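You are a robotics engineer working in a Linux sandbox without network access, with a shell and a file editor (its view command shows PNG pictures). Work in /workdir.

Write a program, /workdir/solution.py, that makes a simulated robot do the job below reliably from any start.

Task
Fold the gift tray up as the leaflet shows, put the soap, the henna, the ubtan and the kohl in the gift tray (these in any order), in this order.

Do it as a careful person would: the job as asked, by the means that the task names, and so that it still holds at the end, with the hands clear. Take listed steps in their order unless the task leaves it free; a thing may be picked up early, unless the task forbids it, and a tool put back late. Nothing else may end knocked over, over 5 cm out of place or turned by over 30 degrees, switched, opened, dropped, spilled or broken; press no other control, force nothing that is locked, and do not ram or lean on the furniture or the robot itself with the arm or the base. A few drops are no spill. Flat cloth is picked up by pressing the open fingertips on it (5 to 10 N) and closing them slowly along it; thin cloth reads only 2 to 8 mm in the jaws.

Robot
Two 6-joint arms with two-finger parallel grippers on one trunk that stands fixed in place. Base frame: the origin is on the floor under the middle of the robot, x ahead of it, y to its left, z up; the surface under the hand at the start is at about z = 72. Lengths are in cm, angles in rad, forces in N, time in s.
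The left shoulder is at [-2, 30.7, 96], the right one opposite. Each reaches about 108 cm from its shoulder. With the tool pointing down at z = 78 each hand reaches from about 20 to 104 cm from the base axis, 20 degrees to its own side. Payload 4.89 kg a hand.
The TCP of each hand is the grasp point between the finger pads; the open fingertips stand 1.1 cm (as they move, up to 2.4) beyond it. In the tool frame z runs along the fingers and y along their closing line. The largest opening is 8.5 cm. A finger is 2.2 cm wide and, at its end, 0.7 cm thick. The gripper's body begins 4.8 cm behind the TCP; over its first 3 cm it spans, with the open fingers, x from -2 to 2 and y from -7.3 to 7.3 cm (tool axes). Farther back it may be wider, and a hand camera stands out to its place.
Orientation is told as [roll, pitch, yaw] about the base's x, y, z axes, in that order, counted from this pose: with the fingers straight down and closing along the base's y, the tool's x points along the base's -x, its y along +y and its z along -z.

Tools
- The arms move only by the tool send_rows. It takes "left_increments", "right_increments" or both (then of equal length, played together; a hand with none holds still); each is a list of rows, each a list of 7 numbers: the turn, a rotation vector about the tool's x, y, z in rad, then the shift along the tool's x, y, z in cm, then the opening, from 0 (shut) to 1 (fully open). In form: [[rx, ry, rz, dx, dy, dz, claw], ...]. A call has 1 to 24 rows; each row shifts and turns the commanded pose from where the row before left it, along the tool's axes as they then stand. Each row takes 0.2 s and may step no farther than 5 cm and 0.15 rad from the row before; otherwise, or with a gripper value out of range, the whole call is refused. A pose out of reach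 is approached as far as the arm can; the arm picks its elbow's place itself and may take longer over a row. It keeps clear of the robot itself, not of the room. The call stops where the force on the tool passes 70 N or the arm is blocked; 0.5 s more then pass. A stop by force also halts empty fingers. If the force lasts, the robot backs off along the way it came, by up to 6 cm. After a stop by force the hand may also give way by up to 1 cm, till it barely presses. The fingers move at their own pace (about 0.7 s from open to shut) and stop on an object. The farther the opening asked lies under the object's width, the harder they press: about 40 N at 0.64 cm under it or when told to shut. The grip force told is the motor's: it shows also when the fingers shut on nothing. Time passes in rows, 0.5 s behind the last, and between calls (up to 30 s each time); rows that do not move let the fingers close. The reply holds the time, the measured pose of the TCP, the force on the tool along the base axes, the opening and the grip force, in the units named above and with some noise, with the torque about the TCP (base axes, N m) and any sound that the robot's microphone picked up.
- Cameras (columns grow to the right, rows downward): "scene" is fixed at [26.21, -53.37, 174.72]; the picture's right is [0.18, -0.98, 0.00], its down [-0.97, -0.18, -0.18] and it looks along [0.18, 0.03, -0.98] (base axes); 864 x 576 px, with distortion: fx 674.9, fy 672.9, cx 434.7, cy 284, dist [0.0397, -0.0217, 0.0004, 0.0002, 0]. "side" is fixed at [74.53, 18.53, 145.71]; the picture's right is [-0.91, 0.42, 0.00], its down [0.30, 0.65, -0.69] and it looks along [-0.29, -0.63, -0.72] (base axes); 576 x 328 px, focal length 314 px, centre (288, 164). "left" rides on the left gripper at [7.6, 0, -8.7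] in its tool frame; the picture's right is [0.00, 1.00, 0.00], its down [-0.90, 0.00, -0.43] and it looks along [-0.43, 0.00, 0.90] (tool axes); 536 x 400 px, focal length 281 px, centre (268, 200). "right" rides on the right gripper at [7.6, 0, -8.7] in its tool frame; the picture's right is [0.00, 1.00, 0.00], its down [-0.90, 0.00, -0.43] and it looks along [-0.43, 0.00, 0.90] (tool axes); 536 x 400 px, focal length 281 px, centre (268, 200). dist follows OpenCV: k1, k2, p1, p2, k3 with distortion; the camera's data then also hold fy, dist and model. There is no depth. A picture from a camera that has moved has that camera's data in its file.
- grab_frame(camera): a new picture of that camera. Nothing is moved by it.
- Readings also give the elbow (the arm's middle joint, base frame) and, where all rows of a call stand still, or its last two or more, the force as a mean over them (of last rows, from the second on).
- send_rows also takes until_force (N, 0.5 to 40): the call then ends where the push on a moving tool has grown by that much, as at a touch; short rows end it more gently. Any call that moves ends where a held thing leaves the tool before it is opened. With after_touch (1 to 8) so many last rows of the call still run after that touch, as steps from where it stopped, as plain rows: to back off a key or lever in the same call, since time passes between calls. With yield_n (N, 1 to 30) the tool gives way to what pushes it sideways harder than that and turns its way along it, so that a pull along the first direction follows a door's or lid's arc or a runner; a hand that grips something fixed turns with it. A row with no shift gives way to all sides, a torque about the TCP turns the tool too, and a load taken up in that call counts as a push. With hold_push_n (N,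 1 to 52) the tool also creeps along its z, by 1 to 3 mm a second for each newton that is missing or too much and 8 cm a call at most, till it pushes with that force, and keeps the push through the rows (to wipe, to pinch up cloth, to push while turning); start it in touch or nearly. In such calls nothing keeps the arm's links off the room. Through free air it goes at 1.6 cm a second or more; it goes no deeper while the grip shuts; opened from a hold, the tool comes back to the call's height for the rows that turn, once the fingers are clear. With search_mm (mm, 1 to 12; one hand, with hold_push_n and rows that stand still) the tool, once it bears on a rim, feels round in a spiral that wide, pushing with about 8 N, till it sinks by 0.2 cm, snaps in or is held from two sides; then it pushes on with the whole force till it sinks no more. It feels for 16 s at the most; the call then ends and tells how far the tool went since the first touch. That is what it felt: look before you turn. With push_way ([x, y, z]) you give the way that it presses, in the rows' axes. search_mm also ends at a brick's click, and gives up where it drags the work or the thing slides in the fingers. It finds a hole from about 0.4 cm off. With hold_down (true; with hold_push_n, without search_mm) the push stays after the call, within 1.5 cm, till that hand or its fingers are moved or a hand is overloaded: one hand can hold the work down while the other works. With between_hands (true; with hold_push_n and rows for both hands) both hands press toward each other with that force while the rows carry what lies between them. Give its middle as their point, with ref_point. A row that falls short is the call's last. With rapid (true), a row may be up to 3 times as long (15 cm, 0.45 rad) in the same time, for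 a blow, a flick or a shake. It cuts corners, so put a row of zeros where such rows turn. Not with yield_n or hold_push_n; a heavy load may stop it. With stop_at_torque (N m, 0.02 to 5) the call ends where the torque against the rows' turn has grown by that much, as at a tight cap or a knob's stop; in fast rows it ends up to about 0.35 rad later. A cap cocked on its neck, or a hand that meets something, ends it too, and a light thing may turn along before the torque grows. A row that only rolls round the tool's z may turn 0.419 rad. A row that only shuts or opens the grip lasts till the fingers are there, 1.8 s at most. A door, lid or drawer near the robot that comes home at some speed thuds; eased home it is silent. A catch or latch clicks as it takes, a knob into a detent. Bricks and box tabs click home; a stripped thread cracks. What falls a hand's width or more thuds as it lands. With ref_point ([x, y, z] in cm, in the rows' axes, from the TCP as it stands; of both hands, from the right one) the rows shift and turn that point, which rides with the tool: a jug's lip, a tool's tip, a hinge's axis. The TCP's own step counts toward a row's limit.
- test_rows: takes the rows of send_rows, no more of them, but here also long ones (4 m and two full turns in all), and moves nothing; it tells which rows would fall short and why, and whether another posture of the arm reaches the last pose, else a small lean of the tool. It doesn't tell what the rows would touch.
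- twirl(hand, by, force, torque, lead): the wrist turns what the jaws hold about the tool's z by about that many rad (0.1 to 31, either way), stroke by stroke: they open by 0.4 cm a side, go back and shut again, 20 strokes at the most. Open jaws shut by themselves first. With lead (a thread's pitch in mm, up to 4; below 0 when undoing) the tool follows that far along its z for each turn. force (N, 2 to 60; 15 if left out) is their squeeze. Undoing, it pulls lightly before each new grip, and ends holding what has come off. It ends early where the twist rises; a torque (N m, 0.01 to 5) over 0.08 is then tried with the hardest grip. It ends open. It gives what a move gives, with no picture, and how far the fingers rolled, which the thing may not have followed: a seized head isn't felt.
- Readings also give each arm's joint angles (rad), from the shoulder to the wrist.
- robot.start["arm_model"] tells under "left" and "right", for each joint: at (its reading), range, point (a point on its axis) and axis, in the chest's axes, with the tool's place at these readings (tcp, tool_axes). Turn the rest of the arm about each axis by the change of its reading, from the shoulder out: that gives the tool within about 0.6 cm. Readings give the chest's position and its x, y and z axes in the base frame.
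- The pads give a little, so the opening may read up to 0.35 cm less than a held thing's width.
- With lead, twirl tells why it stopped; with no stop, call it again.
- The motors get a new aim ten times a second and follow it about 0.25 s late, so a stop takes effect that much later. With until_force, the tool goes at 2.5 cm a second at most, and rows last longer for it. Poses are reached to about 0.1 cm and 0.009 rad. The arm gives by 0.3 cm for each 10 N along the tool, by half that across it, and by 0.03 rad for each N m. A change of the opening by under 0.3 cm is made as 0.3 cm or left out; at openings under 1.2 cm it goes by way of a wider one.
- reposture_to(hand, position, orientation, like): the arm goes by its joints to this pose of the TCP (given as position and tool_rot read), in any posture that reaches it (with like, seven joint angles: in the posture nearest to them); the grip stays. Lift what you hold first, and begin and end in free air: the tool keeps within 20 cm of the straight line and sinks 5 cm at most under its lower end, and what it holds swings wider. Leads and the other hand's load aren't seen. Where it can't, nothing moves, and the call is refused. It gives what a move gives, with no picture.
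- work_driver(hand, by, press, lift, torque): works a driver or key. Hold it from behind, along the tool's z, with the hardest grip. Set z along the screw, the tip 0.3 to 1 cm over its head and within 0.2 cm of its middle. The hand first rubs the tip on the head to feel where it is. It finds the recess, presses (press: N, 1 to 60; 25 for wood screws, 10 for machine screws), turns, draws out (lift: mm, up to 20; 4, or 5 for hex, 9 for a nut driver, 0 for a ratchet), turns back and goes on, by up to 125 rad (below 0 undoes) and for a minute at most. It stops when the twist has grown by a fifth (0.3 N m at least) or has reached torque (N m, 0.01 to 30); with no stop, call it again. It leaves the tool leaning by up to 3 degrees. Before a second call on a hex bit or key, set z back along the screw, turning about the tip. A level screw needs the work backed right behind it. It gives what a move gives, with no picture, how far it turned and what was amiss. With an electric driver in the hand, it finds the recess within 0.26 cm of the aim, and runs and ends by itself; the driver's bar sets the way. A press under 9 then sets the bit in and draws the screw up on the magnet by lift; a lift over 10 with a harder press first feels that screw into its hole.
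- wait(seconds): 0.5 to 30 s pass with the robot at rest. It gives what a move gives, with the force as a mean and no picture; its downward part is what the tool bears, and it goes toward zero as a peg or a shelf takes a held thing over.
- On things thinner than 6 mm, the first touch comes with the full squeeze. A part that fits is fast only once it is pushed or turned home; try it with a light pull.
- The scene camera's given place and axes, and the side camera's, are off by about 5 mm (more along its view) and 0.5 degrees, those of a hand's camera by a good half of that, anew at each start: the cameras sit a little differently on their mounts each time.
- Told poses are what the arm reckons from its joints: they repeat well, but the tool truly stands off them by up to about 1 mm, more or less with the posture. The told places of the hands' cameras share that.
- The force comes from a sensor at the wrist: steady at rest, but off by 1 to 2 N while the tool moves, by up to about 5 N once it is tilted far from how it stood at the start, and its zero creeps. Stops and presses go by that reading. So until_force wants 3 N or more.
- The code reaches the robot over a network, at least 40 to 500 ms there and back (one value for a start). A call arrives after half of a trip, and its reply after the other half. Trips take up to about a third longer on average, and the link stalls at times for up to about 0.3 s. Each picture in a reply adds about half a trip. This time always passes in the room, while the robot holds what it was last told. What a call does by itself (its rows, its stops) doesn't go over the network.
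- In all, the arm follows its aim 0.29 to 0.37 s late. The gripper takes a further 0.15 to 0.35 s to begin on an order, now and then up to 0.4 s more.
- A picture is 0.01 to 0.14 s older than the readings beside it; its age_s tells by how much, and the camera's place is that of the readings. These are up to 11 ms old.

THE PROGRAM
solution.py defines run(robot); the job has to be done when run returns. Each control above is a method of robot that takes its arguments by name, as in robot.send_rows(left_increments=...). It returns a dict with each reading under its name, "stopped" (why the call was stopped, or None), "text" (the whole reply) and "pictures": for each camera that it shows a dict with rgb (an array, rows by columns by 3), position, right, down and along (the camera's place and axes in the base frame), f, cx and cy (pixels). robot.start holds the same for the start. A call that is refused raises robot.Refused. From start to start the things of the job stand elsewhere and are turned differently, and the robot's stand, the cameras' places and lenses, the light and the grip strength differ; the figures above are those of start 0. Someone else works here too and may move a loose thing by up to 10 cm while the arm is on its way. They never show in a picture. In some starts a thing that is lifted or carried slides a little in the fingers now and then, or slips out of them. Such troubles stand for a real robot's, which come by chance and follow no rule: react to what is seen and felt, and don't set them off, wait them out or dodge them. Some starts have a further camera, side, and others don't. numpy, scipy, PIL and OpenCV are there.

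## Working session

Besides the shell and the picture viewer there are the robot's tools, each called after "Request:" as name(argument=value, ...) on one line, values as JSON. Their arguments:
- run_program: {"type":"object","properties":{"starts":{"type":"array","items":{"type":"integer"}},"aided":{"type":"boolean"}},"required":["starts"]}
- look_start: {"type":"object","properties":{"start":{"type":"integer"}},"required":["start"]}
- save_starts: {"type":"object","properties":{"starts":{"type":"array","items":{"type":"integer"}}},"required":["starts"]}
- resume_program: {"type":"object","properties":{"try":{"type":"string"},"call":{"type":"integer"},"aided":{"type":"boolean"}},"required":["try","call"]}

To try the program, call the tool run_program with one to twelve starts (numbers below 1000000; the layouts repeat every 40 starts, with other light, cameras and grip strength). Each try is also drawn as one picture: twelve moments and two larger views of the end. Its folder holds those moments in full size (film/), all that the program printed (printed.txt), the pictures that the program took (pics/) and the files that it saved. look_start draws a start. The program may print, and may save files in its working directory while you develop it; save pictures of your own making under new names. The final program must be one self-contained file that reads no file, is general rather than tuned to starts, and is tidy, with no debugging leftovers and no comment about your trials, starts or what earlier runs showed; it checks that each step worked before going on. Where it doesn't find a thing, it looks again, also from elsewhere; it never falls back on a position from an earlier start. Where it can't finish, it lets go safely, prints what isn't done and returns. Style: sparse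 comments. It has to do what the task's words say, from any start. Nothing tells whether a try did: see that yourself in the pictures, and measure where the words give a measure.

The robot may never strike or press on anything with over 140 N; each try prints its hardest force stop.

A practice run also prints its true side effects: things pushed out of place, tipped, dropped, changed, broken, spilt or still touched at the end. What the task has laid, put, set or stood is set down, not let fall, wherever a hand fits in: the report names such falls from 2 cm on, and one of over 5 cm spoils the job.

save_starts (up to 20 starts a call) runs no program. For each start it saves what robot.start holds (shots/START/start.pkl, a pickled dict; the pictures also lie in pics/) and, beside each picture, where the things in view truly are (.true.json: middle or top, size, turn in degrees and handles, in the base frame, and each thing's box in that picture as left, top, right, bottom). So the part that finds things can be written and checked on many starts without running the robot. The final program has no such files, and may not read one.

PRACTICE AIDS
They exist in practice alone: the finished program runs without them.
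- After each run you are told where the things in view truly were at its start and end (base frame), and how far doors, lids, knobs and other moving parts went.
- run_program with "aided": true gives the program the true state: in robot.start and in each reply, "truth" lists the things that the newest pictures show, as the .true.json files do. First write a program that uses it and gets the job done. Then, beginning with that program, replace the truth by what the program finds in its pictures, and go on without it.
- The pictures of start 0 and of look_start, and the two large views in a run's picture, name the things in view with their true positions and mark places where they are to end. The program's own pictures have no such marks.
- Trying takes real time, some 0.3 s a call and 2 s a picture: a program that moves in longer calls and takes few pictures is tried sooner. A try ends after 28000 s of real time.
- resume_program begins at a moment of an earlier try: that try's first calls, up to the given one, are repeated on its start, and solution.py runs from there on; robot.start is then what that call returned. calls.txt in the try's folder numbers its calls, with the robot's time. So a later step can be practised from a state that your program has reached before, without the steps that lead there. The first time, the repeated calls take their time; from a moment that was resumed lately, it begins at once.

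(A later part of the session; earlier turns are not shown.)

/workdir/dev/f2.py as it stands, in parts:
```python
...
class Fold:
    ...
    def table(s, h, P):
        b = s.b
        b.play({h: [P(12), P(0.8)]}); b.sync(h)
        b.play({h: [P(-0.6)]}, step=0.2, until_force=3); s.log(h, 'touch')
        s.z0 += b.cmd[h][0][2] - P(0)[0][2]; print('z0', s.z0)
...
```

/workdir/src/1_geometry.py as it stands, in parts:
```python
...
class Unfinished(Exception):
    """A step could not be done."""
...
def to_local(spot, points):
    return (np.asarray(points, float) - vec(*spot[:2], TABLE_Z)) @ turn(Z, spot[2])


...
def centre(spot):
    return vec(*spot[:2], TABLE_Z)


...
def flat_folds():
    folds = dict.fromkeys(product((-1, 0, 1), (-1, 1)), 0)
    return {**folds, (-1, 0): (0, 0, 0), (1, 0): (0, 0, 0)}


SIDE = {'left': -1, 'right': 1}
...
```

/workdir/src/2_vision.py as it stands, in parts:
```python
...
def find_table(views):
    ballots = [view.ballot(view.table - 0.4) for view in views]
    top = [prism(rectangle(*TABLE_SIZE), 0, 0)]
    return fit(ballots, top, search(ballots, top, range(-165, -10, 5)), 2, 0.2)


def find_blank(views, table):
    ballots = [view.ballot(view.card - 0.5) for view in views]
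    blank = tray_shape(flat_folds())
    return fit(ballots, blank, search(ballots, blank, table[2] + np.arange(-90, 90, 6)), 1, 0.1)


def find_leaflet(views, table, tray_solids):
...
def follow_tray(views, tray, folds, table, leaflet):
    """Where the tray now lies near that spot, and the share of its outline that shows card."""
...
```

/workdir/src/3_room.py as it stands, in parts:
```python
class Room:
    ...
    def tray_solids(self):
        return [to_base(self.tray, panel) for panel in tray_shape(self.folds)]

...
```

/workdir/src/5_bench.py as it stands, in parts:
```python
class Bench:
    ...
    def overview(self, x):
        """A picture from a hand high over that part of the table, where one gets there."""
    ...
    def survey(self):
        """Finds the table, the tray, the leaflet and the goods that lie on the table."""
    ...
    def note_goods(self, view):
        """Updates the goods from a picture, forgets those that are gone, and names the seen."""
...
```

```bash
cd /workdir && cat src/5_bench.py
```

```text
class Bench:
    """Looks at the table and moves the tray and the goods about on it."""

    def __init__(self, robot):
        self.room = Room()
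        self.arms = Arms(robot, self.room)
        self.fixed_cameras = [name for name in robot.start['pictures'] if name not in SIDE]
        self.table_views = []
        self.calibrated = set()
        self.holder = self.stage = None

    def overview(self, x):
        """A picture from a hand high over that part of the table, where one gets there."""
        for hand, y in product(('left', 'right') if x < -25 else ('right', 'left'), (-12, -4, -20)):
            pose = tip_pose(self.room.table, (x, y, 32), -90, OPEN)
            if self.room.comfort([(hand, pose)]) > 0.3:
                self.arms.rest(OTHER[hand])
                self.arms.travel(hand, pose)
                return [self.arms.view(hand)]
        return []

    def survey(self):
        """Finds the table, the tray, the leaflet and the goods that lie on the table."""
        room, arms = self.room, self.arms
        for x in (0, -30, 30):
            if room.table is None:
                self.table_views = [arms.view(name) for name in (*self.fixed_cameras, *SIDE)]
                room.table = find_table(self.table_views)
            here = 0 if room.tray is None else to_local(room.table, centre(room.tray))[0]
            views = self.overview(x or here) + [arms.view(name) for name in self.fixed_cameras]
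            if len(self.table_views) < 10:
                self.table_views += views
                room.table = find_table(self.table_views)
            near = find_blank(views, room.table) if room.tray is None else room.tray
            tray, share = follow_tray(views, near, room.folds, room.table, room.leaflet)
            if share > 0.7:
                break
        else:
            raise Unfinished('the gift tray was not found')
        room.tray = tray
        room.leaflet = find_leaflet(views, room.table, room.tray_solids())
        for view in reversed(views):
            self.note_goods(view)

    def note_goods(self, view):
        """Updates the goods from a picture, forgets those that are gone, and names the seen."""
        room = self.room
        known = room.tray_solids() + [to_base(room.leaflet, leaflet_shape()[0])]
        for name, spot in list(room.goods.items()):
            place = view.paint(good_shape(name), spot)
            if place.sum() > 150 and (view.table & view.clear)[place].mean() > 0.9:
                del room.goods[name]
        found = find_goods(view, room.table, known)
        room.goods.update({name: spot for name, (_, spot) in found.items()})
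        return list(found)

    def seek(self, names):
        """Looks from place to place until these goods are found."""
        for place in (*self.fixed_cameras, -40, 35, 0, -20, 20, 50, -55):
            if all(name in self.room.goods for name in names):
                break
            fixed = place in self.fixed_cameras
            for view in [self.arms.view(place)] if fixed else self.overview(place):
                self.note_goods(view)

    def track(self, view):
        """Updates the tray from a picture and tells how far it has moved."""
        room = self.room
        tray, share = follow_tray([view], room.tray, room.folds, room.table, room.leaflet)
        if share < 0.6:
            raise Stopped('the tray is not where it was')
        room.tray, change = tray, tray - room.tray
        return np.linalg.norm(change * (1, 1, 0.2))

    def look(self, hand):
        """A picture of the tray from that hand; the first time, its camera is also trued."""
        arms, room = self.arms, self.room
        while hand not in self.calibrated:
            places, axes = [], []
            for camera in (outward(hand), -90):
                arms.travel(hand, look_pose(room.tray, hand, camera))
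                self.track(arms.view(hand))
                places.append(room.tray[:2])
                axes.append(arms.pose(hand)[1][:2, :2])
            error = np.linalg.solve(axes[0] - axes[1], places[0] - places[1])
            if np.linalg.norm(error) > 1.2:
                raise Stopped('the tray moved between two looks')
            arms.camera_error[hand][:2] = error
            self.calibrated.add(hand)
        arms.travel(hand, look_pose(room.tray, hand))
        return arms.view(hand)

    def holds(self, hand, y):
        wanted = hold_pose(self.room.tray, hand, y, CARD)[0]
        return (self.holder == hand and self.arms.force(hand)[2] > 35
                and np.linalg.norm(self.arms.pose(hand)[0] - wanted) < 1.3)

    def hold(self, hand, y):
        arms, tray = self.arms, self.room.tray
        self.let_go()
        arms.travel(hand, hold_pose(tray, hand, y, 10))
        arms.move(hand, [hold_pose(tray, hand, y, 1)], until_force=15)
        self.holder = hand
        press = dict(hold_push_n=46, hold_down=True, push_way=(-arms.aim[hand][1][2]).tolist())
        arms.move(hand, [arms.aim[hand]] * 6, **press)
        arms.aim_here(hand)
        # Giving way to the side force leaves all of the table's friction for the folding.
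        position, axes, opening = arms.aim[hand]
        arms.move(hand, [(position + arms.force(hand) * (1, 1, 0) / STIFFNESS, axes, opening)] * 3,
                  **press)

    def let_go(self):
        hand, self.holder = self.holder, None
        if hand:
            self.arms.lift(hand, 10)
            self.arms.aim_here(hand)

    def back_off(self):
        """Takes both hands straight up from whatever they were at."""
        arms = self.arms
        for hand in SIDE:
            if hand != self.holder:
                arms.feel(hand, [at_height(arms.aim[hand], 17)], 1.5)
        self.let_go()
        self.stage = None

    def take_station(self, stages):
        """Brings the tray to where one of the stages can be done, with the goods out of the way."""
        room = self.room
        self.let_go()
        self.survey()
        goal, stage, ease = room.best_station(stages)
        for _ in range(16):
            there = room.station_comfort(room.tray, stage) > 0.6 * ease
            route = [room.tray] if there else room.route(goal)
            if not route:
                goal, stage, ease = room.best_station(stages)
            elif room.in_the_way(route, stage):
                self.set_aside(room.in_the_way(route, stage)[0], route, stage)
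            elif there:
                self.stage = stage
                return
            else:
                self.slide_tray(route)
        raise Stopped('the tray did not come to its place')

    def slide_tray(self, route):
        """Presses open fingertips on the tray's floor and takes it part of the way."""
        arms, room = self.arms, self.room

        def press(spot, x, height):
            return tip_pose(spot, (x, 0, height), -90, OPEN)

        def reach(hand, x):
            eases = [room.comfort([(hand, press(spot, x, z)) for z in (0, 16)]) for spot in route[:10]]
            return np.clip(np.minimum.accumulate(eases), 0, 0.5)

        hand, x = max(product(SIDE, (0, -2, 2)), key=lambda way: np.sqrt(reach(*way)).sum())
        leg = route[1:(reach(hand, x) > 0.1).sum()]
        arms.rest(OTHER[hand])
        arms.travel(hand, press(room.tray, x, 16))
        if self.track(arms.view(hand)) > 1.5:
            return
        arms.move(hand, [press(room.tray, x, 1)], until_force=12)
        arms.move(hand, [press(room.tray, x, -0.15)], 0.3)
        arms.move(hand, [press(spot, x, -0.15) for spot in leg], 1.2)
        arms.lift(hand, 16)
        room.tray = leg[-1] if leg else room.tray
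        view = arms.view(hand)
        self.track(view)
        self.note_goods(view)

    def pick(self, name):
        """Takes a thing from the table and tells with which hand."""
        arms, room = self.arms, self.room
        width = GOODS[name][1]
        for _ in range(6):
            self.seek([name])
            if name not in room.goods:
                raise Stopped(f'the {name} was not found')
            grips = room.grips(name, room.goods[name])
            if not grips:
                self.draw_out(name)
                continue
            _, hand, spot = grips[0]
            arms.rest(OTHER[hand])
            arms.travel(hand, grip_pose(spot, 11, OPEN))
            for height in (4, 0):
                if name not in self.note_goods(arms.view(hand)):
                    room.goods.pop(name, None)
                    break
                change = room.goods[name] - spot
                change[2] = 0 if name in JARS else wrap(change[2], 180)
                if np.linalg.norm(change * (1, 1, 0.1)) > 1.2:
                    break
                spot = spot + change
                if height:
                    arms.move(hand, [grip_pose(spot, height, OPEN)], 1.5)
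                    continue
                arms.move(hand, [grip_pose(spot, 4, width + 2)] * 3)
                arms.move(hand, [grip_pose(spot, 0.2, width + 2)], 0.4, until_force=6)
                arms.set_opening(hand, width - 0.35)
                if arms.reading[hand + '_finger_force'] > 5:
                    arms.move(hand, [raised(arms.aim[hand], 8.5)], 2)
                    del room.goods[name]
                    return hand
                arms.set_opening(hand, width + 2)
                arms.lift(hand, 11)
            arms.move(hand, [at_height(arms.aim[hand], 12.5)])
        raise Stopped(f'the {name} could not be gripped')

    def set_down(self, hand, name, spot, floor):
        """Lowers the held thing until it stands and lets go; comes back up if it meets something."""
        arms = self.arms
        grip = arms.aim[hand][2]
        arms.travel(hand, grip_pose(spot, 8.5, grip))
        if not arms.feel(hand, [grip_pose(spot, floor + 1, grip)], 0.4, until_force=5):
            arms.feel(hand, [grip_pose(spot, floor - 0.35, grip)], 0.15, until_force=5)
        down = arms.tip(hand)[2] - TABLE_Z - GRIP_HEIGHT - floor < 1.5
        if down:
            arms.set_opening(hand, GOODS[name][1] + 0.6)
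        arms.move(hand, [at_height(arms.aim[hand], 11)], 1.2)
        return down

    def set_aside(self, name, route, stage):
        room = self.room
        self.seek([name])
        origin = room.goods[name]
        hand = self.pick(name)
        places = vec(*[moved(room.table, x, y) for x in range(-54, 51, 4) for y in range(-22, 21, 4)])
        gaps = room.work_gaps(places * (1, 1, 0), route, stage)
        merit = 3 * np.minimum(gaps, 25) - np.hypot(*(places - origin)[:, :2].T)
        rim = rim_of(good_shape(name))
        for index, yaw in product(np.argsort(-merit), (-90, -45, -135)):
            spot = places[index] + (0, 0, yaw)
            if (gaps[index] > 7 and room.goods_gap(to_base(spot, rim), name) > 4
                    and room.comfort([(hand, grip_pose(spot, z, OPEN)) for z in (0, 11)]) > 0.6):
                self.arms.travel(hand, grip_pose(spot, 11, self.arms.aim[hand][2]))
                self.note_goods(self.arms.view(hand))
                if room.goods_gap(to_base(spot, rim), name) > 3 and self.set_down(hand, name, spot, 0):
                    room.goods[name] = spot
                    return
        self.set_down(hand, name, origin, 0)
        raise Unfinished(f'there is no free place for the {name}')

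    def draw_out(self, name):
        """Draws a thing that no hand can grip to a better place, with a fingertip on its top."""
        arms, room = self.arms, self.room
        start, top = room.goods[name], GOODS[name][2]
        rim = rim_of(good_shape(name))
        least = min(1.5, room.goods_gap(to_base(start, rim), name), room.gaps(to_base(start, rim)).min())

        def free(spot):
            points = to_base(spot, rim)
            return (min(room.goods_gap(points, name), room.gaps(points).min()) > least - 0.3
                    and room.table_margin(centre(spot)) > 4)

        for length, tilt in product((6, 10, 14, 18, 22, 26), (0, 20, 35, 50)):
            for hand, bearing in product(SIDE, range(0, 360, 15)):
                way = vec(*cos_sin(bearing), 0) * length
                first, last = (tip_pose(vec(*spot[:2], bearing), (0, 0, top + 1.1 * cos_sin(tilt)[1]),
                                        -90, 0, (tilt, 0)) for spot in (start, start + way))
                poses = [(hand, raised(pose, z)) for pose in (first, last) for z in (0, 8)]
                if (room.comfort(poses, 0.3) >= 0.3
                        and all(free(spot) for spot in np.linspace(start, start + way, 12))
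                        and any(grip[0] > 0.6 for grip in room.grips(name, start + way))):
                    arms.rest(OTHER[hand])
                    arms.travel(hand, raised(first, 8))
                    self.note_goods(arms.view(hand))
                    if np.hypot(*(room.goods.get(name, start + 9) - start)[:2]) > 0.6:
                        return
                    arms.move(hand, [raised(first, 1)], until_force=6)
                    arms.feel(hand, [raised(first, -1.2)], 0.15, until_force=3)
                    position, axes, _ = raised(arms.aim[hand], -0.1)
                    arms.move(hand, [(position, axes, 0), (position + way, axes, 0)], 0.8)
                    arms.lift(hand, 8)
                    room.goods[name] = start + way
                    self.note_goods(arms.view(hand))
                    return
        raise Unfinished(f'the {name} is out of reach')
```

```bash
cd /workdir && cat src/6_job.py dev/tail.py dev/build.sh dev/log.sh
```

```text
class Job:
    """The leaflet's steps and the packing, each checked and repeated where it failed."""

    def __init__(self, robot):
        self.bench = Bench(robot)
        self.arms, self.room = self.bench.arms, self.bench.room
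        self.overfold = {}

    def attempt(self, what, step, *arguments):
        for _ in range(6):
            try:
                if step(*arguments):
                    return
            except Stopped:
                self.bench.back_off()
        raise Unfinished(what)

    def fold(self):
        for sy in (-1, 1):
            self.attempt('a long wall does not stand', self.raise_wall, sy)
        first = self.bench.stage[1]
        for hand in (first, OTHER[first]):
            for sy in (-1, 1):
                self.attempt('an ear is not turned in', self.turn_ear, hand, sy)
            self.attempt('an end wall is not locked', self.close_end, hand)

    def prepare(self, stages, y):
        """Gets the tray to a station and held down there; tells which hand is free to fold."""
        bench = self.bench
        for _ in range(4):
            if bench.stage not in stages or self.room.station_comfort(self.room.tray, bench.stage) < 0.05:
                bench.take_station(stages)
                self.arms.rest(OTHER[bench.stage[1]])
                bench.track(bench.look(bench.stage[1]))
                continue
            hand = bench.stage[1]
            if bench.holds(OTHER[hand], y):
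                return hand
            bench.hold(OTHER[hand], y)
            bench.track(bench.look(hand))
        raise Stopped('the tray could not be held down')

    def measure(self, hand, crease):
        """Looks how far a wall or an ear stays folded."""
        room, view = self.room, self.bench.look(hand)
        for _ in range(2):
            for key in dict.fromkeys([(0, crease[1]), crease]):
                room.folds[key] = crease_angle(view, room.tray, room.folds, key)[0]
            self.bench.track(view)
        return room.folds[crease]

    def next_overfold(self, crease, first):
        """Card keeps only a share of a fold, so one that fell short is bent farther."""
        rest = self.room.folds[crease]
        last = self.overfold.get(crease, first)
        self.overfold[crease] = min(last * 86 / rest, last + 20, 172) if rest > 50 else last
        return self.overfold[crease]

    def prise(self, hand, crease, out, length, camera, angle):
        """Lifts a flat panel by its cut edge with the inner face of one open finger.

        Tells where the crease truly lies, or None if the edge slipped off.
        """
        arms, tray = self.arms, self.room.tray
        way = turn(Z, tray[2]) @ out

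        def pad(u, z):
            point = crease + out * (u - 4.265) + Z * (z + 0.24)
            return tip_pose(tray, point, camera, OPEN, 2.8 * out[:2])

        def arc(a, radius):
            c, s = cos_sin(a)
            return pad(radius * c + CARD / 2 * s, radius * s + CARD / 2 * (1 - c))

        arms.travel(hand, pad(length + 0.9, 10))
        arms.move(hand, [pad(length + 0.9, 0.8)], until_force=12)
        touched = arms.feel(hand, [pad(length + 0.9, -0.6)], 0.2, until_force=3)
        level = arms.pose(hand)[0][2] - pad(0, 0)[0][2]
        if not touched or abs(level) > 0.4:
            raise Stopped('the finger did not come down on the table')
        crease = crease + Z * level
        radius = length - 0.3
        for _ in range(5):
            arms.move(hand, [pad(radius, -0.1)], 0.25)
            push = arms.force(hand) @ way
            if push > 10:
                break
            radius -= min(0.45, (12 - push) / STIFFNESS)
        else:
            raise Stopped('the finger did not meet the edge')
        error = radius + (arms.pose(hand)[0] - arms.aim[hand][0]) @ way + 0.05 - length
        crease, radius = crease + out * error, radius - error
        # The long end flap bows at its inner creases and so grows shorter.
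        bow = 0.45 if length > WALL else 0
        arms.move(hand, [arc(t * angle, radius - t * bow) for t in np.linspace(0, 1, 14) ** 1.5])
        held = np.linalg.norm(arms.force(hand)) > 2.5
        arms.wait(3)
        arms.move(hand, [arc(t * angle, radius - t * bow * 0.67) for t in (0.8, 0.6, 0.45)]
                  + [arc(0.45 * angle, length + 1.2)], 0.7)
        return crease if held or bow else None

    def raise_wall(self, sy):
        hand = self.prepare([('walls', hand) for hand in SIDE], -1.8 * sy)
        arms, tray, k = self.arms, self.room.tray, SIDE[hand]
        crease, rest = vec(3.5 * k, sy * WALL_Y, 0), self.room.folds[0, sy]

        def side(u, z):
            return tip_pose(tray, crease + (1.5 * k, sy * (u + 1.1), z))

        def arc(a):
            radius = np.interp(a, (0, 45, 90), (5.7, 5.5, 4.9))
            c, s = cos_sin(a)
            return side(radius * c + CARD / 2 * s, radius * s + CARD / 2 * (1 - c) - 0.1)

        if rest:
            arms.travel(hand, side(7, 10))
        else:
            crease = self.prise(hand, crease, sy * Y, WALL, outward(hand), 33)
            arms.move(hand, [at_height(arms.aim[hand], 7)], 2)
            if crease is None:
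                self.bench.track(self.bench.look(hand))
                return False
            arms.travel(hand, side(7, 5))
        over = self.next_overfold((0, sy), 146)
        arms.move(hand, [side(7, 0.3)], until_force=12)
        arms.move(hand, [arc(a) for a in np.linspace(2, over, 23)])
        arms.wait(8)
        arms.move(hand, [arc(a) for a in np.linspace(over, 70, 8)] + [side(2.5, 5), side(2.5, 12)])
        return self.measure(hand, (0, sy)) > 79

    def turn_ear(self, hand, sy):
        self.prepare([('end', hand)], 0)
        arms, tray, sx = self.arms, self.room.tray, SIDE[hand]
        over = self.next_overfold((sx, sy), 148)
        arms.travel(hand, ear_pose(tray, sx, sy, -45, 10))
        arms.move(hand, [ear_pose(tray, sx, sy, -45)], until_force=12)
        arms.move(hand, [ear_pose(tray, sx, sy, a) for a in np.linspace(-35, over, 20)],
                  until_force=15)
        arms.wait(7)
        arms.move(hand, [ear_pose(tray, sx, sy, a) for a in np.linspace(over, 70, 7)]
                  + [ear_pose(tray, sx, sy, 70, 12)])
        return self.measure(hand, (sx, sy)) > 72

    def close_end(self, hand):
        self.prepare([('end', hand)], 0)
        arms, room, k = self.arms, self.room, SIDE[hand]
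        tray = room.tray
        crease = self.prise(hand, vec(k * END_X, 0, 0), k * X, OUTER + STRIP + INNER, -90, 25)

        def tip(u, z, camera=outward(hand), opening=0):
            return tip_pose(tray, crease + (k * u, 0, z), camera, opening)

        def jaws(outer, z, opening):
            return tip(outer - opening / 2, z, -90, opening)

        def upright(a):
            radius = np.interp(a, (0, 30, 60, 90), (12.5, 12, 11.2, 10.6))
            c, s = cos_sin(a)
            return tip(1.1 + radius * c + CARD / 2 * s, radius * s + CARD / 2 * (1 - c))

        def rolled(a):
            (c, s), (half_c, half_s) = cos_sin(a), cos_sin(a / 2)
            return tip(1.1 - STRIP * half_s - 3.5 * s + CARD / 2 * c,
                       OUTER + STRIP * half_c + 3.5 * c + CARD / 2 * (1 + s))

        arms.move(hand, [tip(12, 8, -90, OPEN)])
        arms.travel(hand, tip(15.2, 8))
        arms.move(hand, [tip(15.2, 0.3)], until_force=12)
        arms.move(hand, [upright(a) for a in np.linspace(1, 90, 21)])
        arms.move(hand, [rolled(a) for a in np.linspace(0, 90, 14)])
        arms.move(hand, [tip(-2.87, 7.08, -90, opening) for opening in (0, 2, 4)]
                  + [jaws(0.9, 7.08, 5.4)] * 4)
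        pinch = ((0.9, 6, 5.4), (0.3, 5.5, 5), (0.2, 4.5, 4.4), (0.2, 3.6, 3.6), (0.2, 3, 2.8),
                 (0.2, 2.6, 2), (0.2, 2.4, 1.4), (0.15, 2.4, 0.6))
        arms.move(hand, [jaws(*stop) for stop in pinch for _ in range(6)])
        layers = arms.pose(hand)[2]
        # Pushing down in the pinch starts the tabs in their slots; a press on top seats them.
        arms.move(hand, [jaws(0.05, 1, 0.6)], 0.15)
        arms.move(hand, [jaws(1.5, 1.4, 3.6)] * 5 + [jaws(1.5, 10, 3.6)], 2)
        arms.move(hand, [tip(-0.5, 10, -90)] * 5 + [tip(-0.5, 7.2, -90)])
        arms.feel(hand, [tip(-0.5, 4.9, -90)], 0.15, until_force=28)
        arms.lift(hand, 6)
        room.folds[k, 0] = (90, 90, 90)
        room.folds[k, -1] = room.folds[k, 1] = 90
        room.folds[0, -1] = room.folds[0, 1] = 88
        self.bench.track(self.bench.look(hand))
        return True

    def pack(self):
        for name in PLACES:
            self.attempt(f'the {name} is not in the tray', self.put_in, name)

    def put_in(self, name):
        bench, arms, room = self.bench, self.arms, self.room
        if bench.stage != ('pack', 'right'):
            bench.take_station([('pack', 'right')])
        hand = bench.pick(name)
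        grip = arms.aim[hand][2]
        arms.travel(hand, tip_pose(room.tray, (0, 4, 18), -90, grip))
        bench.track(arms.view(hand))
        x, y, yaw = PLACES[name]
        spots = [moved(room.tray, x, y, yaw + flip) for flip in (0, 180)]
        spot = max(spots, key=lambda spot: room.comfort([(hand, grip_pose(spot, 0, grip))]))
        return bench.set_down(hand, name, spot, CARD)


def run(robot):
    job = Job(robot)
    try:
        job.bench.survey()
        job.bench.seek(GOODS)
        job.fold()
        job.pack()
    except Unfinished as reason:
        print('Not done:', reason)
    job.bench.back_off()


# ---- development tail ----
import builtins, traceback, time
np.set_printoptions(precision=2, suppress=True, linewidth=200)
TRUTH = {}; FRESH = {}; NOW = [0, 0]
def log(*a):
    with open('log.txt', 'a') as f: builtins.print(f'[{NOW[0]} {NOW[1]:.0f}s]', *a, file=f)
class Spy:
    def __init__(s, r): s.r = r; s.start = r.start; s.Refused = r.Refused; s.note(r.start)
    def note(s, rep):
        if rep.get('truth') and rep.get('pictures'):
            FRESH.clear(); FRESH.update({t['name']: t for t in rep['truth']}); TRUTH.update(FRESH)
        NOW[1] = rep.get('t', NOW[1])
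        for l in rep.get('text', '').split('\n'):
            if any(w in l.lower() for w in ('click', 'thud', 'sound', 'heard', 'crack')): log('SOUND', l[:200])
    def __getattr__(s, n):
        def call(**kw):
            rep = getattr(s.r, n)(**kw); NOW[0] += 1; s.note(rep)
            if n == 'send_rows':
                h = 'left' if 'left_increments' in kw else 'right'
                with open('moves.txt', 'a') as f:
                    R = JOB[0].room.tray if JOB and JOB[0].room.tray is not None else vec(0, 0, 0); g = OTHER[h]
                    ax = Rotation.from_euler('xyz', rep[h + '_tool_rot']).as_matrix() @ DOWN
                    fr = [x for x in traceback.extract_stack() if x.name not in ('call', 'feel', 'move', 'wrapped')][-1]
                    builtins.print(NOW[0], fr.name, fr.lineno, h[0], 'tip', to_local(R, vec(*rep[h + '_position']) + ax[:, 2] * tip_length(min(8.5, rep[h + '_opening']))), 'F', (vec(*rep[h + '_wrist_force']) @ turn(Z, R[2])).round(1), 'w', rep[h + '_opening'], rep[h + '_finger_force'], 'oF', (vec(*rep[g + '_wrist_force']) @ turn(Z, R[2])).round(0), (rep['stopped'] or '')[:60], file=f)
            return rep
        return call
JOB = []
def spy(cls, name, after=None):
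    f = getattr(cls, name)
    def wrapped(self, *a, **kw):
        try: r = f(self, *a, **kw)
        except Stopped as e:
            if not hasattr(e, 'told'): e.told = 1; log('STOPPED in', name, [x.name + str(x.lineno) for x in traceback.extract_tb(e.__traceback__)][1:], str(e)[:200])
            raise
        if after: after(self, r, *a)
        return r
    setattr(cls, name, wrapped)
def err(spot, name):
    t = FRESH.get(name)
    return t and vec(*(spot[:2] - t['centre'][:2]), 0 if name in JARS else wrap(spot[2] - t['yaw'], 180)).round(1).tolist()
def angles():
    return ' '.join(f"{''.join(w[0] for w in n.split()[2:])}={t['now']:.0f}" for n, t in sorted(FRESH.items()) if abs(t.get('now', 0)) > 0.5)
loc = lambda r, s: vec(*to_local(r.table, centre(s))[:2], s[2] - r.table[2]).round(1).tolist()
def on_track(s, r, v):
    e = err(s.room.tray, 'gift tray')
    if r > 0.6 or e and max(abs(e[0]), abs(e[1])) > 0.35: log('  track moved %.1f err' % r, e)
spy(Bench, 'track', on_track)
spy(Bench, 'look', lambda s, r, h: (h, 1) in SEEN or SEEN.add((h, 1)) or log('camera', h, s.arms.camera_error[h])); SEEN = set()
spy(Room, 'best_station', lambda s, r, st: log('station', r[1], 'stay' if r[0] is s.tray else (loc(s, s.tray), loc(s, r[0])), 'ease %.2f' % r[2], 'goods', ''.join(n[0] for n in s.goods)))
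spy(Bench, 'slide_tray', lambda s, r, route: log('slid to', loc(s.room, s.room.tray)))
spy(Bench, 'pick', lambda s, r, n: log('picked', n, r, s.arms.reading[r + '_opening'], s.arms.reading[r + '_finger_force']))
spy(Bench, 'set_down', lambda s, r, h, n, spot, fl: log('set', n, r, spot.round(1), fl))
spy(Bench, 'draw_out', lambda s, r, n: log('drew', n, s.room.goods.get(n)))
for n in ('survey', 'hold', 'take_station', 'seek', 'back_off'): spy(Bench, n)
spy(Job, 'prise', lambda s, r, h, c, *a: log('prise', h, None if r is None else r - c))
spy(Job, 'measure', lambda s, r, h, c: log('measure', c, 'over %.0f' % s.overfold[c], r, 'wall', s.room.folds[0, c[1]], '|', angles()))
spy(Job, 'close_end', lambda s, r, h: log('end', h, r, angles()))
for n in ('raise_wall', 'turn_ear', 'put_in'): spy(Job, n)
spy(Job, '__init__', lambda s, r, robot: JOB.append(s))
real_run = run
def run(robot):
    try: real_run(Spy(robot)); log('END')
    except BaseException: log(traceback.format_exc()[-1500:])
def print(*a): log(*a)
#!/bin/bash
cd /workdir; cat src/*.py $(for a in "$@"; do echo dev/$a.py; done) > solution.py; python -c "import ast;ast.parse(open('/workdir/solution.py').read())"
#!/bin/bash
# log.sh N [grep pattern] : logs of the last N runs
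cd /workdir; for d in $(ls -d runs/* | tail -${1:-1}); do echo "== $d"; grep -E "${2:-.}" $d/log.txt | sed 's/  */ /g; s/\[ /[/g; s/ \]/]/g; s/np.float64//g' | cut -c1-330; done
```

View /workdir/start0/pics/000_scene.png

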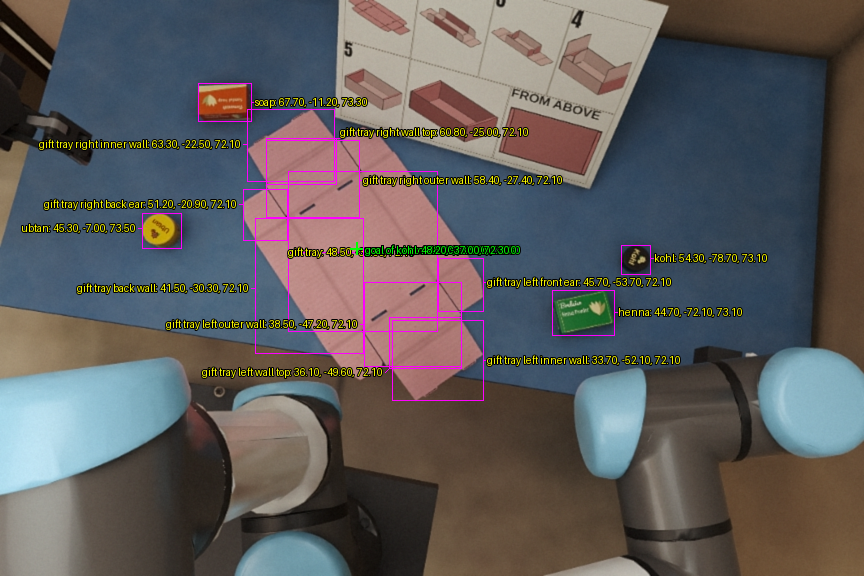

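```bash
cd /workdir && python - <<'E'
import re
p='src/5_bench.py'; s=open(p).read()
old=s[s.index("    def survey(self):"):s.index("    def note_goods")]
new='''    def survey(self):
        """Finds the table, the tray, the leaflet and the goods that lie on the table."""
        room, arms = self.room, self.arms
        if room.table is None:
            views = self.table_views = [arms.view(name) for name in (*self.fixed_cameras, *SIDE)]
            room.table = find_table(views)
            room.tray = find_blank(views, room.table)
            room.leaflet = find_leaflet(views, room.table, room.tray_solids())
        for x in (to_local(room.table, centre(room.tray))[0], -30, 30):
            views = self.overview(x) + [arms.view(name) for name in self.fixed_cameras]
            if len(self.table_views) < 10:
                self.table_views += views
                room.table = find_table(self.table_views)
            near = find_blank(views, room.table) if room.folds == flat_folds() else room.tray
            tray, share = follow_tray(views, near, room.folds, room.table, room.leaflet)
            if share > 0.7:
                break
        else:
            raise Unfinished('the gift tray was not found')
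        room.tray = tray
        room.leaflet = find_leaflet(views, room.table, room.tray_solids())
        for view in reversed(views):
            self.note_goods(view)

'''
s=s.replace(old,new); open(p,'w').write(s)
E
dev/build.sh tail; cat dev/v3.py | head -60
```

```text
import sys,pickle; sys.path.insert(0,'/workdir/dev')
from v1 import *
out={}; C={}; E={}
for s in range(30):
    d,T=load(s); L=links_of(d); views={c:View(p,L) for c,p in d['pictures'].items()}; vs=list(views.values())
    table=find_table(vs); blank=find_blank(vs,table); ts=[to_base(blank,p) for p in tray_shape(flat_folds())]; leaf=find_leaflet(vs,table,ts)
    e=lambda p,n:vec(*(p[:2]-T[n]['centre'][:2]),0 if n in JARS else wrap(p[2]-T[n]['yaw'],180)) if n in T else None
    out[s]=table,vec(*T['gift tray']['centre'][:2],table[2]+wrap(T['gift tray']['yaw']-table[2],180)),leaf,{n:vec(*T[n]['centre'][:2],T[n]['yaw']) for n in GOODS}
    msg=''
    for c,v in views.items():
        f=find_goods(v,table,ts+[to_base(leaf,leaflet_shape()[0])]); msg+=f' {c[:2]}:'+''.join(n[0] for n in f)
        for n,(m,p,col) in f.items():
            if abs(e(p,n)[:2]).max()>3: msg+=f' BAD {n} {e(p,n)} {m:.2f} {col}'
            else:
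                r,g,b=col; C.setdefault(n,[]).append([np.degrees(np.arctan2(np.sqrt(3)*(g-b),2*r-g-b)),100*(1-min(col)/max(col)),r,m*100]); E.setdefault(c,[]).append(abs(e(p,n)))
    print(s,e(blank,'gift tray'),e(leaf,'leaflet'),to_local(table,centre(leaf))[:2],round(leaf[2]-table[2]),msg)
for n,v in C.items(): print(n,*np.percentile(v,[0,5,50,95,100],axis=0).T)
for n,v in E.items(): print(n,*np.percentile(v,[50,100],axis=0))
pickle.dump(out,open('/workdir/dev/layouts.pkl','wb'))
```

Request:
run_program(starts=[14], aided=true)

```text
start 14: the program ran to its end; ended at 493 s after 210 calls; force stops 0; side effects: none; picture: runs/039_start14/film.png
truly, at the start (base frame, cm): gift tray middle [54.1, -7.4, 72.1], turned -31.0 degrees; soap middle [46.5, 28.2, 73.3], turned 17.0 degrees; gift tray inside top [54.3, -7.0, 72.3], turned -31.0 degrees; henna middle [88.0, -24.8, 73.1], turned -87.0 degrees; ubtan middle [35.3, 22.7, 73.5], turned 168.0 degrees; kohl middle [79.7, -30.6, 73.1], turned -107.0 degrees; leaflet middle [76.6, 9.7, 85.3], turned -54.0 degrees; gift tray right front ear middle [60.8, -22.6, 72.1], turned to 0.0 degrees (shut 90.0, open 0.0); gift tray right outer wall middle [66.2, -14.5, 72.1], turned to 0.0 degrees (shut 90.0, open 0.0); gift tray right wall top middle [69.2, -16.3, 72.1], turned to 0.0 degrees (shut 90.0, open 0.0); gift tray right inner wall middle [72.1, -18.0, 72.1], turned to 0.0 degrees (shut 90.0, open 0.0); gift tray front wall middle [49.1, -15.8, 72.1], turned to 0.0 degrees (shut 90.0, open 0.0); gift tray left back ear middle [47.4, 7.8, 72.1], turned to 0.0 degrees (shut 90.0, open 0.0); gift tray back wall middle [59.1, 1.1, 72.1], turned to 0.0 degrees (shut 90.0, open 0.0); gift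 tray right back ear middle [70.7, -5.9, 72.1], turned to 0.0 degrees (shut 90.0, open 0.0); gift tray left outer wall middle [42.1, -0.3, 72.1], turned to 0.0 degrees (shut 90.0, open 0.0)
truly, at the end (base frame, cm): gift tray middle [54.3, -7.2, 72.1], turned -32.0 degrees; soap middle [46.5, 28.2, 73.3], turned 17.0 degrees; gift tray inside top [54.5, -6.8, 72.3], turned -32.0 degrees; henna middle [88.0, -24.8, 73.1], turned -87.0 degrees; ubtan middle [35.3, 22.7, 73.5], turned 168.0 degrees; kohl middle [79.6, -53.2, 73.1], turned -72.0 degrees; gift tray left inner wall middle [42.8, 0.1, 80.5], turned to 20.5 degrees (shut 90.0, open 0.0); gift tray front wall middle [50.5, -13.1, 75.3], turned to 83.4 degrees (shut 90.0, open 0.0); gift tray back wall middle [58.0, -1.2, 75.3], turned to 83.4 degrees (shut 90.0, open 0.0); gift tray left front ear middle [43.0, -4.8, 75.5], turned to 83.9 degrees (shut 90.0, open 0.0); gift tray left back ear middle [47.3, 2.0, 75.5], turned to 83.8 degrees (shut 90.0, open 0.0); gift tray left wall top middle [41.7, 0.8, 77.4], turned to 43.0 degrees (shut 90.0, open 0.0); gift tray left outer wall middle [43.4, -0.3, 74.6], turned to 50.3 degrees (shut 90.0, open 0.0); gift tray right front ear middle [61.7, -20.6, 75.1], turned to -7.0 degrees (shut 90.0, open 0.0); gift tray right back ear middle [69.6, -8.1, 75.1], turned to -6.7 degrees (shut 90.0, open 0.0); gift tray right outer wall middle [66.1, -14.6, 72.2], turned to 0.0 degrees (shut 90.0, open 0.0)
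truly, parts that move: gift tray right front ear turns from 90 (shut) to 0 (open) degrees: 0 at the start, -19 to 0 on the way, -7 at the end; gift tray right outer wall turns from 90 (shut) to 0 (open) degrees: 0 at the start, 0 to 0.1 on the way, 0 at the end; gift tray right wall top turns from 90 (shut) to 0 (open) degrees: 0 at the start, 0 to 0 on the way, -0 at the end; gift tray right inner wall turns from 90 (shut) to 0 (open) degrees: 0 at the start, 0 to 0 on the way, -0 at the end; gift tray front wall turns from 90 (shut) to 0 (open) degrees: 0 at the start, 0 to 143.2 on the way, 83.4 at the end; gift tray left back ear turns from 90 (shut) to 0 (open) degrees: 0 at the start, -18.5 to 142.1 on the way, 83.8 at the end; gift tray back wall turns from 90 (shut) to 0 (open) degrees: 0 at the start, 0 to 143.1 on the way, 83.4 at the end; gift tray right back ear turns from 90 (shut) to 0 (open) degrees: 0 at the start, -18.5 to 0 on the way, -6.7 at the end
```

```bash
cd /workdir && dev/log.sh 1; grep -n -A40 "prise" runs/039_start14/moves.txt | sed -n '/close_end/,$p' | sed 's/  */ /g' | cut -c1-170 | head -24
```

```text
== runs/039_start14
[12 6s] station ('walls', 'left') stay ease 0.90 goods sukh
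[15 17s] track moved 0.8 err [-0.1, 0.3, 0.6]
[19 22s] camera left [0.28 0.16 0.]
[33 59s] prise left None
[44 88s] prise left [0. 0.15 -0.02]
[52 114s] measure (0, -1) over 146 87.0 wall 87.0 | fw=85 lfe=-7 rfe=-7
[67 148s] prise left None
[78 175s] prise left None
[89 203s] prise left [0. -0.12 0.01]
[97 229s] measure (0, 1) over 146 80.0 wall 80.0 | bw=84 fw=84 lbe=-7 lfe=-7 rbe=-7 rfe=-7
[103 236s] station ('end', 'left') stay ease 1.00 goods sukh
[106 247s] track moved 0.6 err [-0.0, 0.0, -0.2]
[119 288s] measure (-1, -1) over 148 88.0 wall 84.0 | bw=84 fw=80 lbe=-7 lfe=84 rbe=-7 rfe=-7
[126 314s] measure (-1, 1) over 148 86.0 wall 74.0 | bw=80 fw=80 lbe=84 lfe=84 rbe=-7 rfe=-7
[134 335s] prise left [0.17 0. -0.01]
[141 360s] STOPPED in close_end ['close_end1219', 'move707'] stopped in row 15 (left hand): the held thing left the tool; the commanded pose is now the measured one
[148 369s] station ('end', 'left') stay ease 1.00 goods sukh
[156 384s] picked kohl right 4.0 17.2
[163 399s] set kohl True [79.8 -53. -140.] 0
[166 407s] track moved 6.4 err [0.7, -0.5, -0.1]
[166 407s] STOPPED in hold ['hold863', 'travel720'] the pose is out of reach or too tight
[173 417s] station ('end', 'left') stay ease 1.00 goods suhk
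[176 427s] track moved 7.0 err [0.7, -0.5, 0.1]
[176 427s] STOPPED in hold ['hold863', 'travel720'] the pose is out of reach or too tight
[183 438s] station ('end', 'left') stay ease 1.00 goods suhk
[186 448s] track moved 6.8 err [0.6, -0.4, -0.1]
[186 448s] STOPPED in hold ['hold863', 'travel720'] the pose is out of reach or too tight
[193 458s] station ('end', 'left') stay ease 1.00 goods suhk
[196 468s] track moved 6.9 err [0.7, -0.4, -0.0]
[196 468s] STOPPED in hold ['hold863', 'travel720'] the pose is out of reach or too tight
[203 479s] station ('end', 'left') stay ease 1.00 goods suhk
[206 489s] track moved 7.0 err [0.6, -0.5, -0.1]
[206 489s] STOPPED in hold ['hold863', 'travel720'] the pose is out of reach or too tight
[208 491s] Not done: an end wall is not locked
[210 493s] END
98-135 close_end 1210 l tip [-22.68 -0.01 7.93] F [-0.4 -0.6 -0.5] w 8.48 0.0 oF [-1. 1. 46.] 
99-136 travel 730 l tip [-25.89 -0.13 7.95] F [-0.7 -0.3 0. ] w 0.0 30.8 oF [-1. 1. 46.] 
100-137 close_end 1212 l tip [-25.88 -0.09 0.27] F [-0.9 -0.2 0.2] w 0.0 30.3 oF [-1. 1. 46.] 
101-138 close_end 1213 l tip [-11.98 -0.04 10.81] F [-2.2 -0.2 1.4] w 0.0 30.3 oF [-1. 1. 46.] 
102-139 close_end 1214 l tip [-7.74 0. 7.19] F [-0.3 0.7 3.6] w 0.0 27.9 oF [-1. 1. 46.] 
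103-140 close_end 1215 l tip [-8.83 -0.01 7.16] F [0.2 0. 1.9] w 5.48 0.3 oF [-1. 1. 46.] 
104-141 close_end 1219 l tip [-8.66 0.03 4.57] F [-1.5 -1. 2.6] w 4.4 0.6 oF [-1. 1. 46.] stopped in row 15 (left hand): the held thing left the tool;
105-142 back_off 885 l tip [-8.64 0.05 10.69] F [-0.6 -0.1 -0.4] w 3.72 0.2 oF [-1. 1. 46.] stopped in row 5 (left hand): the held thing left the tool; 
106-143 lift 710 r tip [3.7 0.11 8.32] F [-1.6 0.2 -0.6] w 0.0 30.8 oF [-1. -0. 0.] 
107-144 travel 730 l tip [-28.82 35.94 32.01] F [-0.5 -0.5 -0.5] w 3.72 0.0 oF [-2. 0. 0.] 
108-145 travel 730 r tip [ 0.25 0.74 32.07] F [-1. -0.8 0. ] w 8.48 0.1 oF [-0. -1. -0.] 
109-149 travel 730 r tip [27.1 -6.35 11.53] F [-1. -0.3 -0.3] w 8.48 0.0 oF [-0. -1. -1.] 
110-151 pick 960 r tip [27.17 -6.68 4.55] F [-0.6 -0.5 0.1] w 8.48 0.1 oF [-0. -1. -1.] 
111-153 pick 962 r tip [27.26 -6.66 4.61] F [-0.3 -1.1 -0.8] w 6.0 0.1 oF [-0. -0. -1.] 
112-154 pick 963 r tip [27.21 -6.66 0.77] F [-1.1 -0.5 0.4] w 6.0 0.1 oF [-0. -1. -1.] 
113-155 set_opening 713 r tip [27.2 -6.67 0.41] F [-1. -0.6 0.6] w 4.0 17.3 oF [-0. -1. -1.] 
114-156 pick 966 r tip [27.17 -6.68 8.91] F [-0.7 -0.1 -1.1] w 4.0 17.2 oF [-1. -0. -1.] 
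115-157 travel 730 r tip [ 38.57 -25.57 11.74] F [-1.1 -0.3 0.5] w 4.0 16.9 oF [-1. -1. -1.] 
116-159 travel 730 r tip [ 38.54 -25.56 9.16] F [-1.3 -0.6 -0.4] w 4.0 16.7 oF [-0. -0. -1.] 
117-160 set_down 979 r tip [ 38.55 -25.58 1.71] F [-1. -0.4 0.1] w 4.0 17.3 oF [-1. -1. -0.] 
118-161 set_down 980 r tip [ 38.53 -25.58 0.41] F [-1.3 -0.6 1.2] w 4.0 17.0 oF [-1. -1. -1.] 
119-162 set_opening 713 r tip [ 38.54 -25.59 0.4 ] F [-0.6 -0.1 0.7] w 4.6 0.0 oF [-1. -1. -1.] 
120-163 set_down 984 r tip [ 38.53 -25.62 8.98] F [-1.2 -0.4 -0.8] w 4.6 0.0 oF [-1. -1. -1.] 
121-164 travel 730 r tip [ 12.93 -63.64 32.15] F [-0.4 -0.6 -1.2] w 4.6 0.0 oF [-1. -1. -0.] 
```

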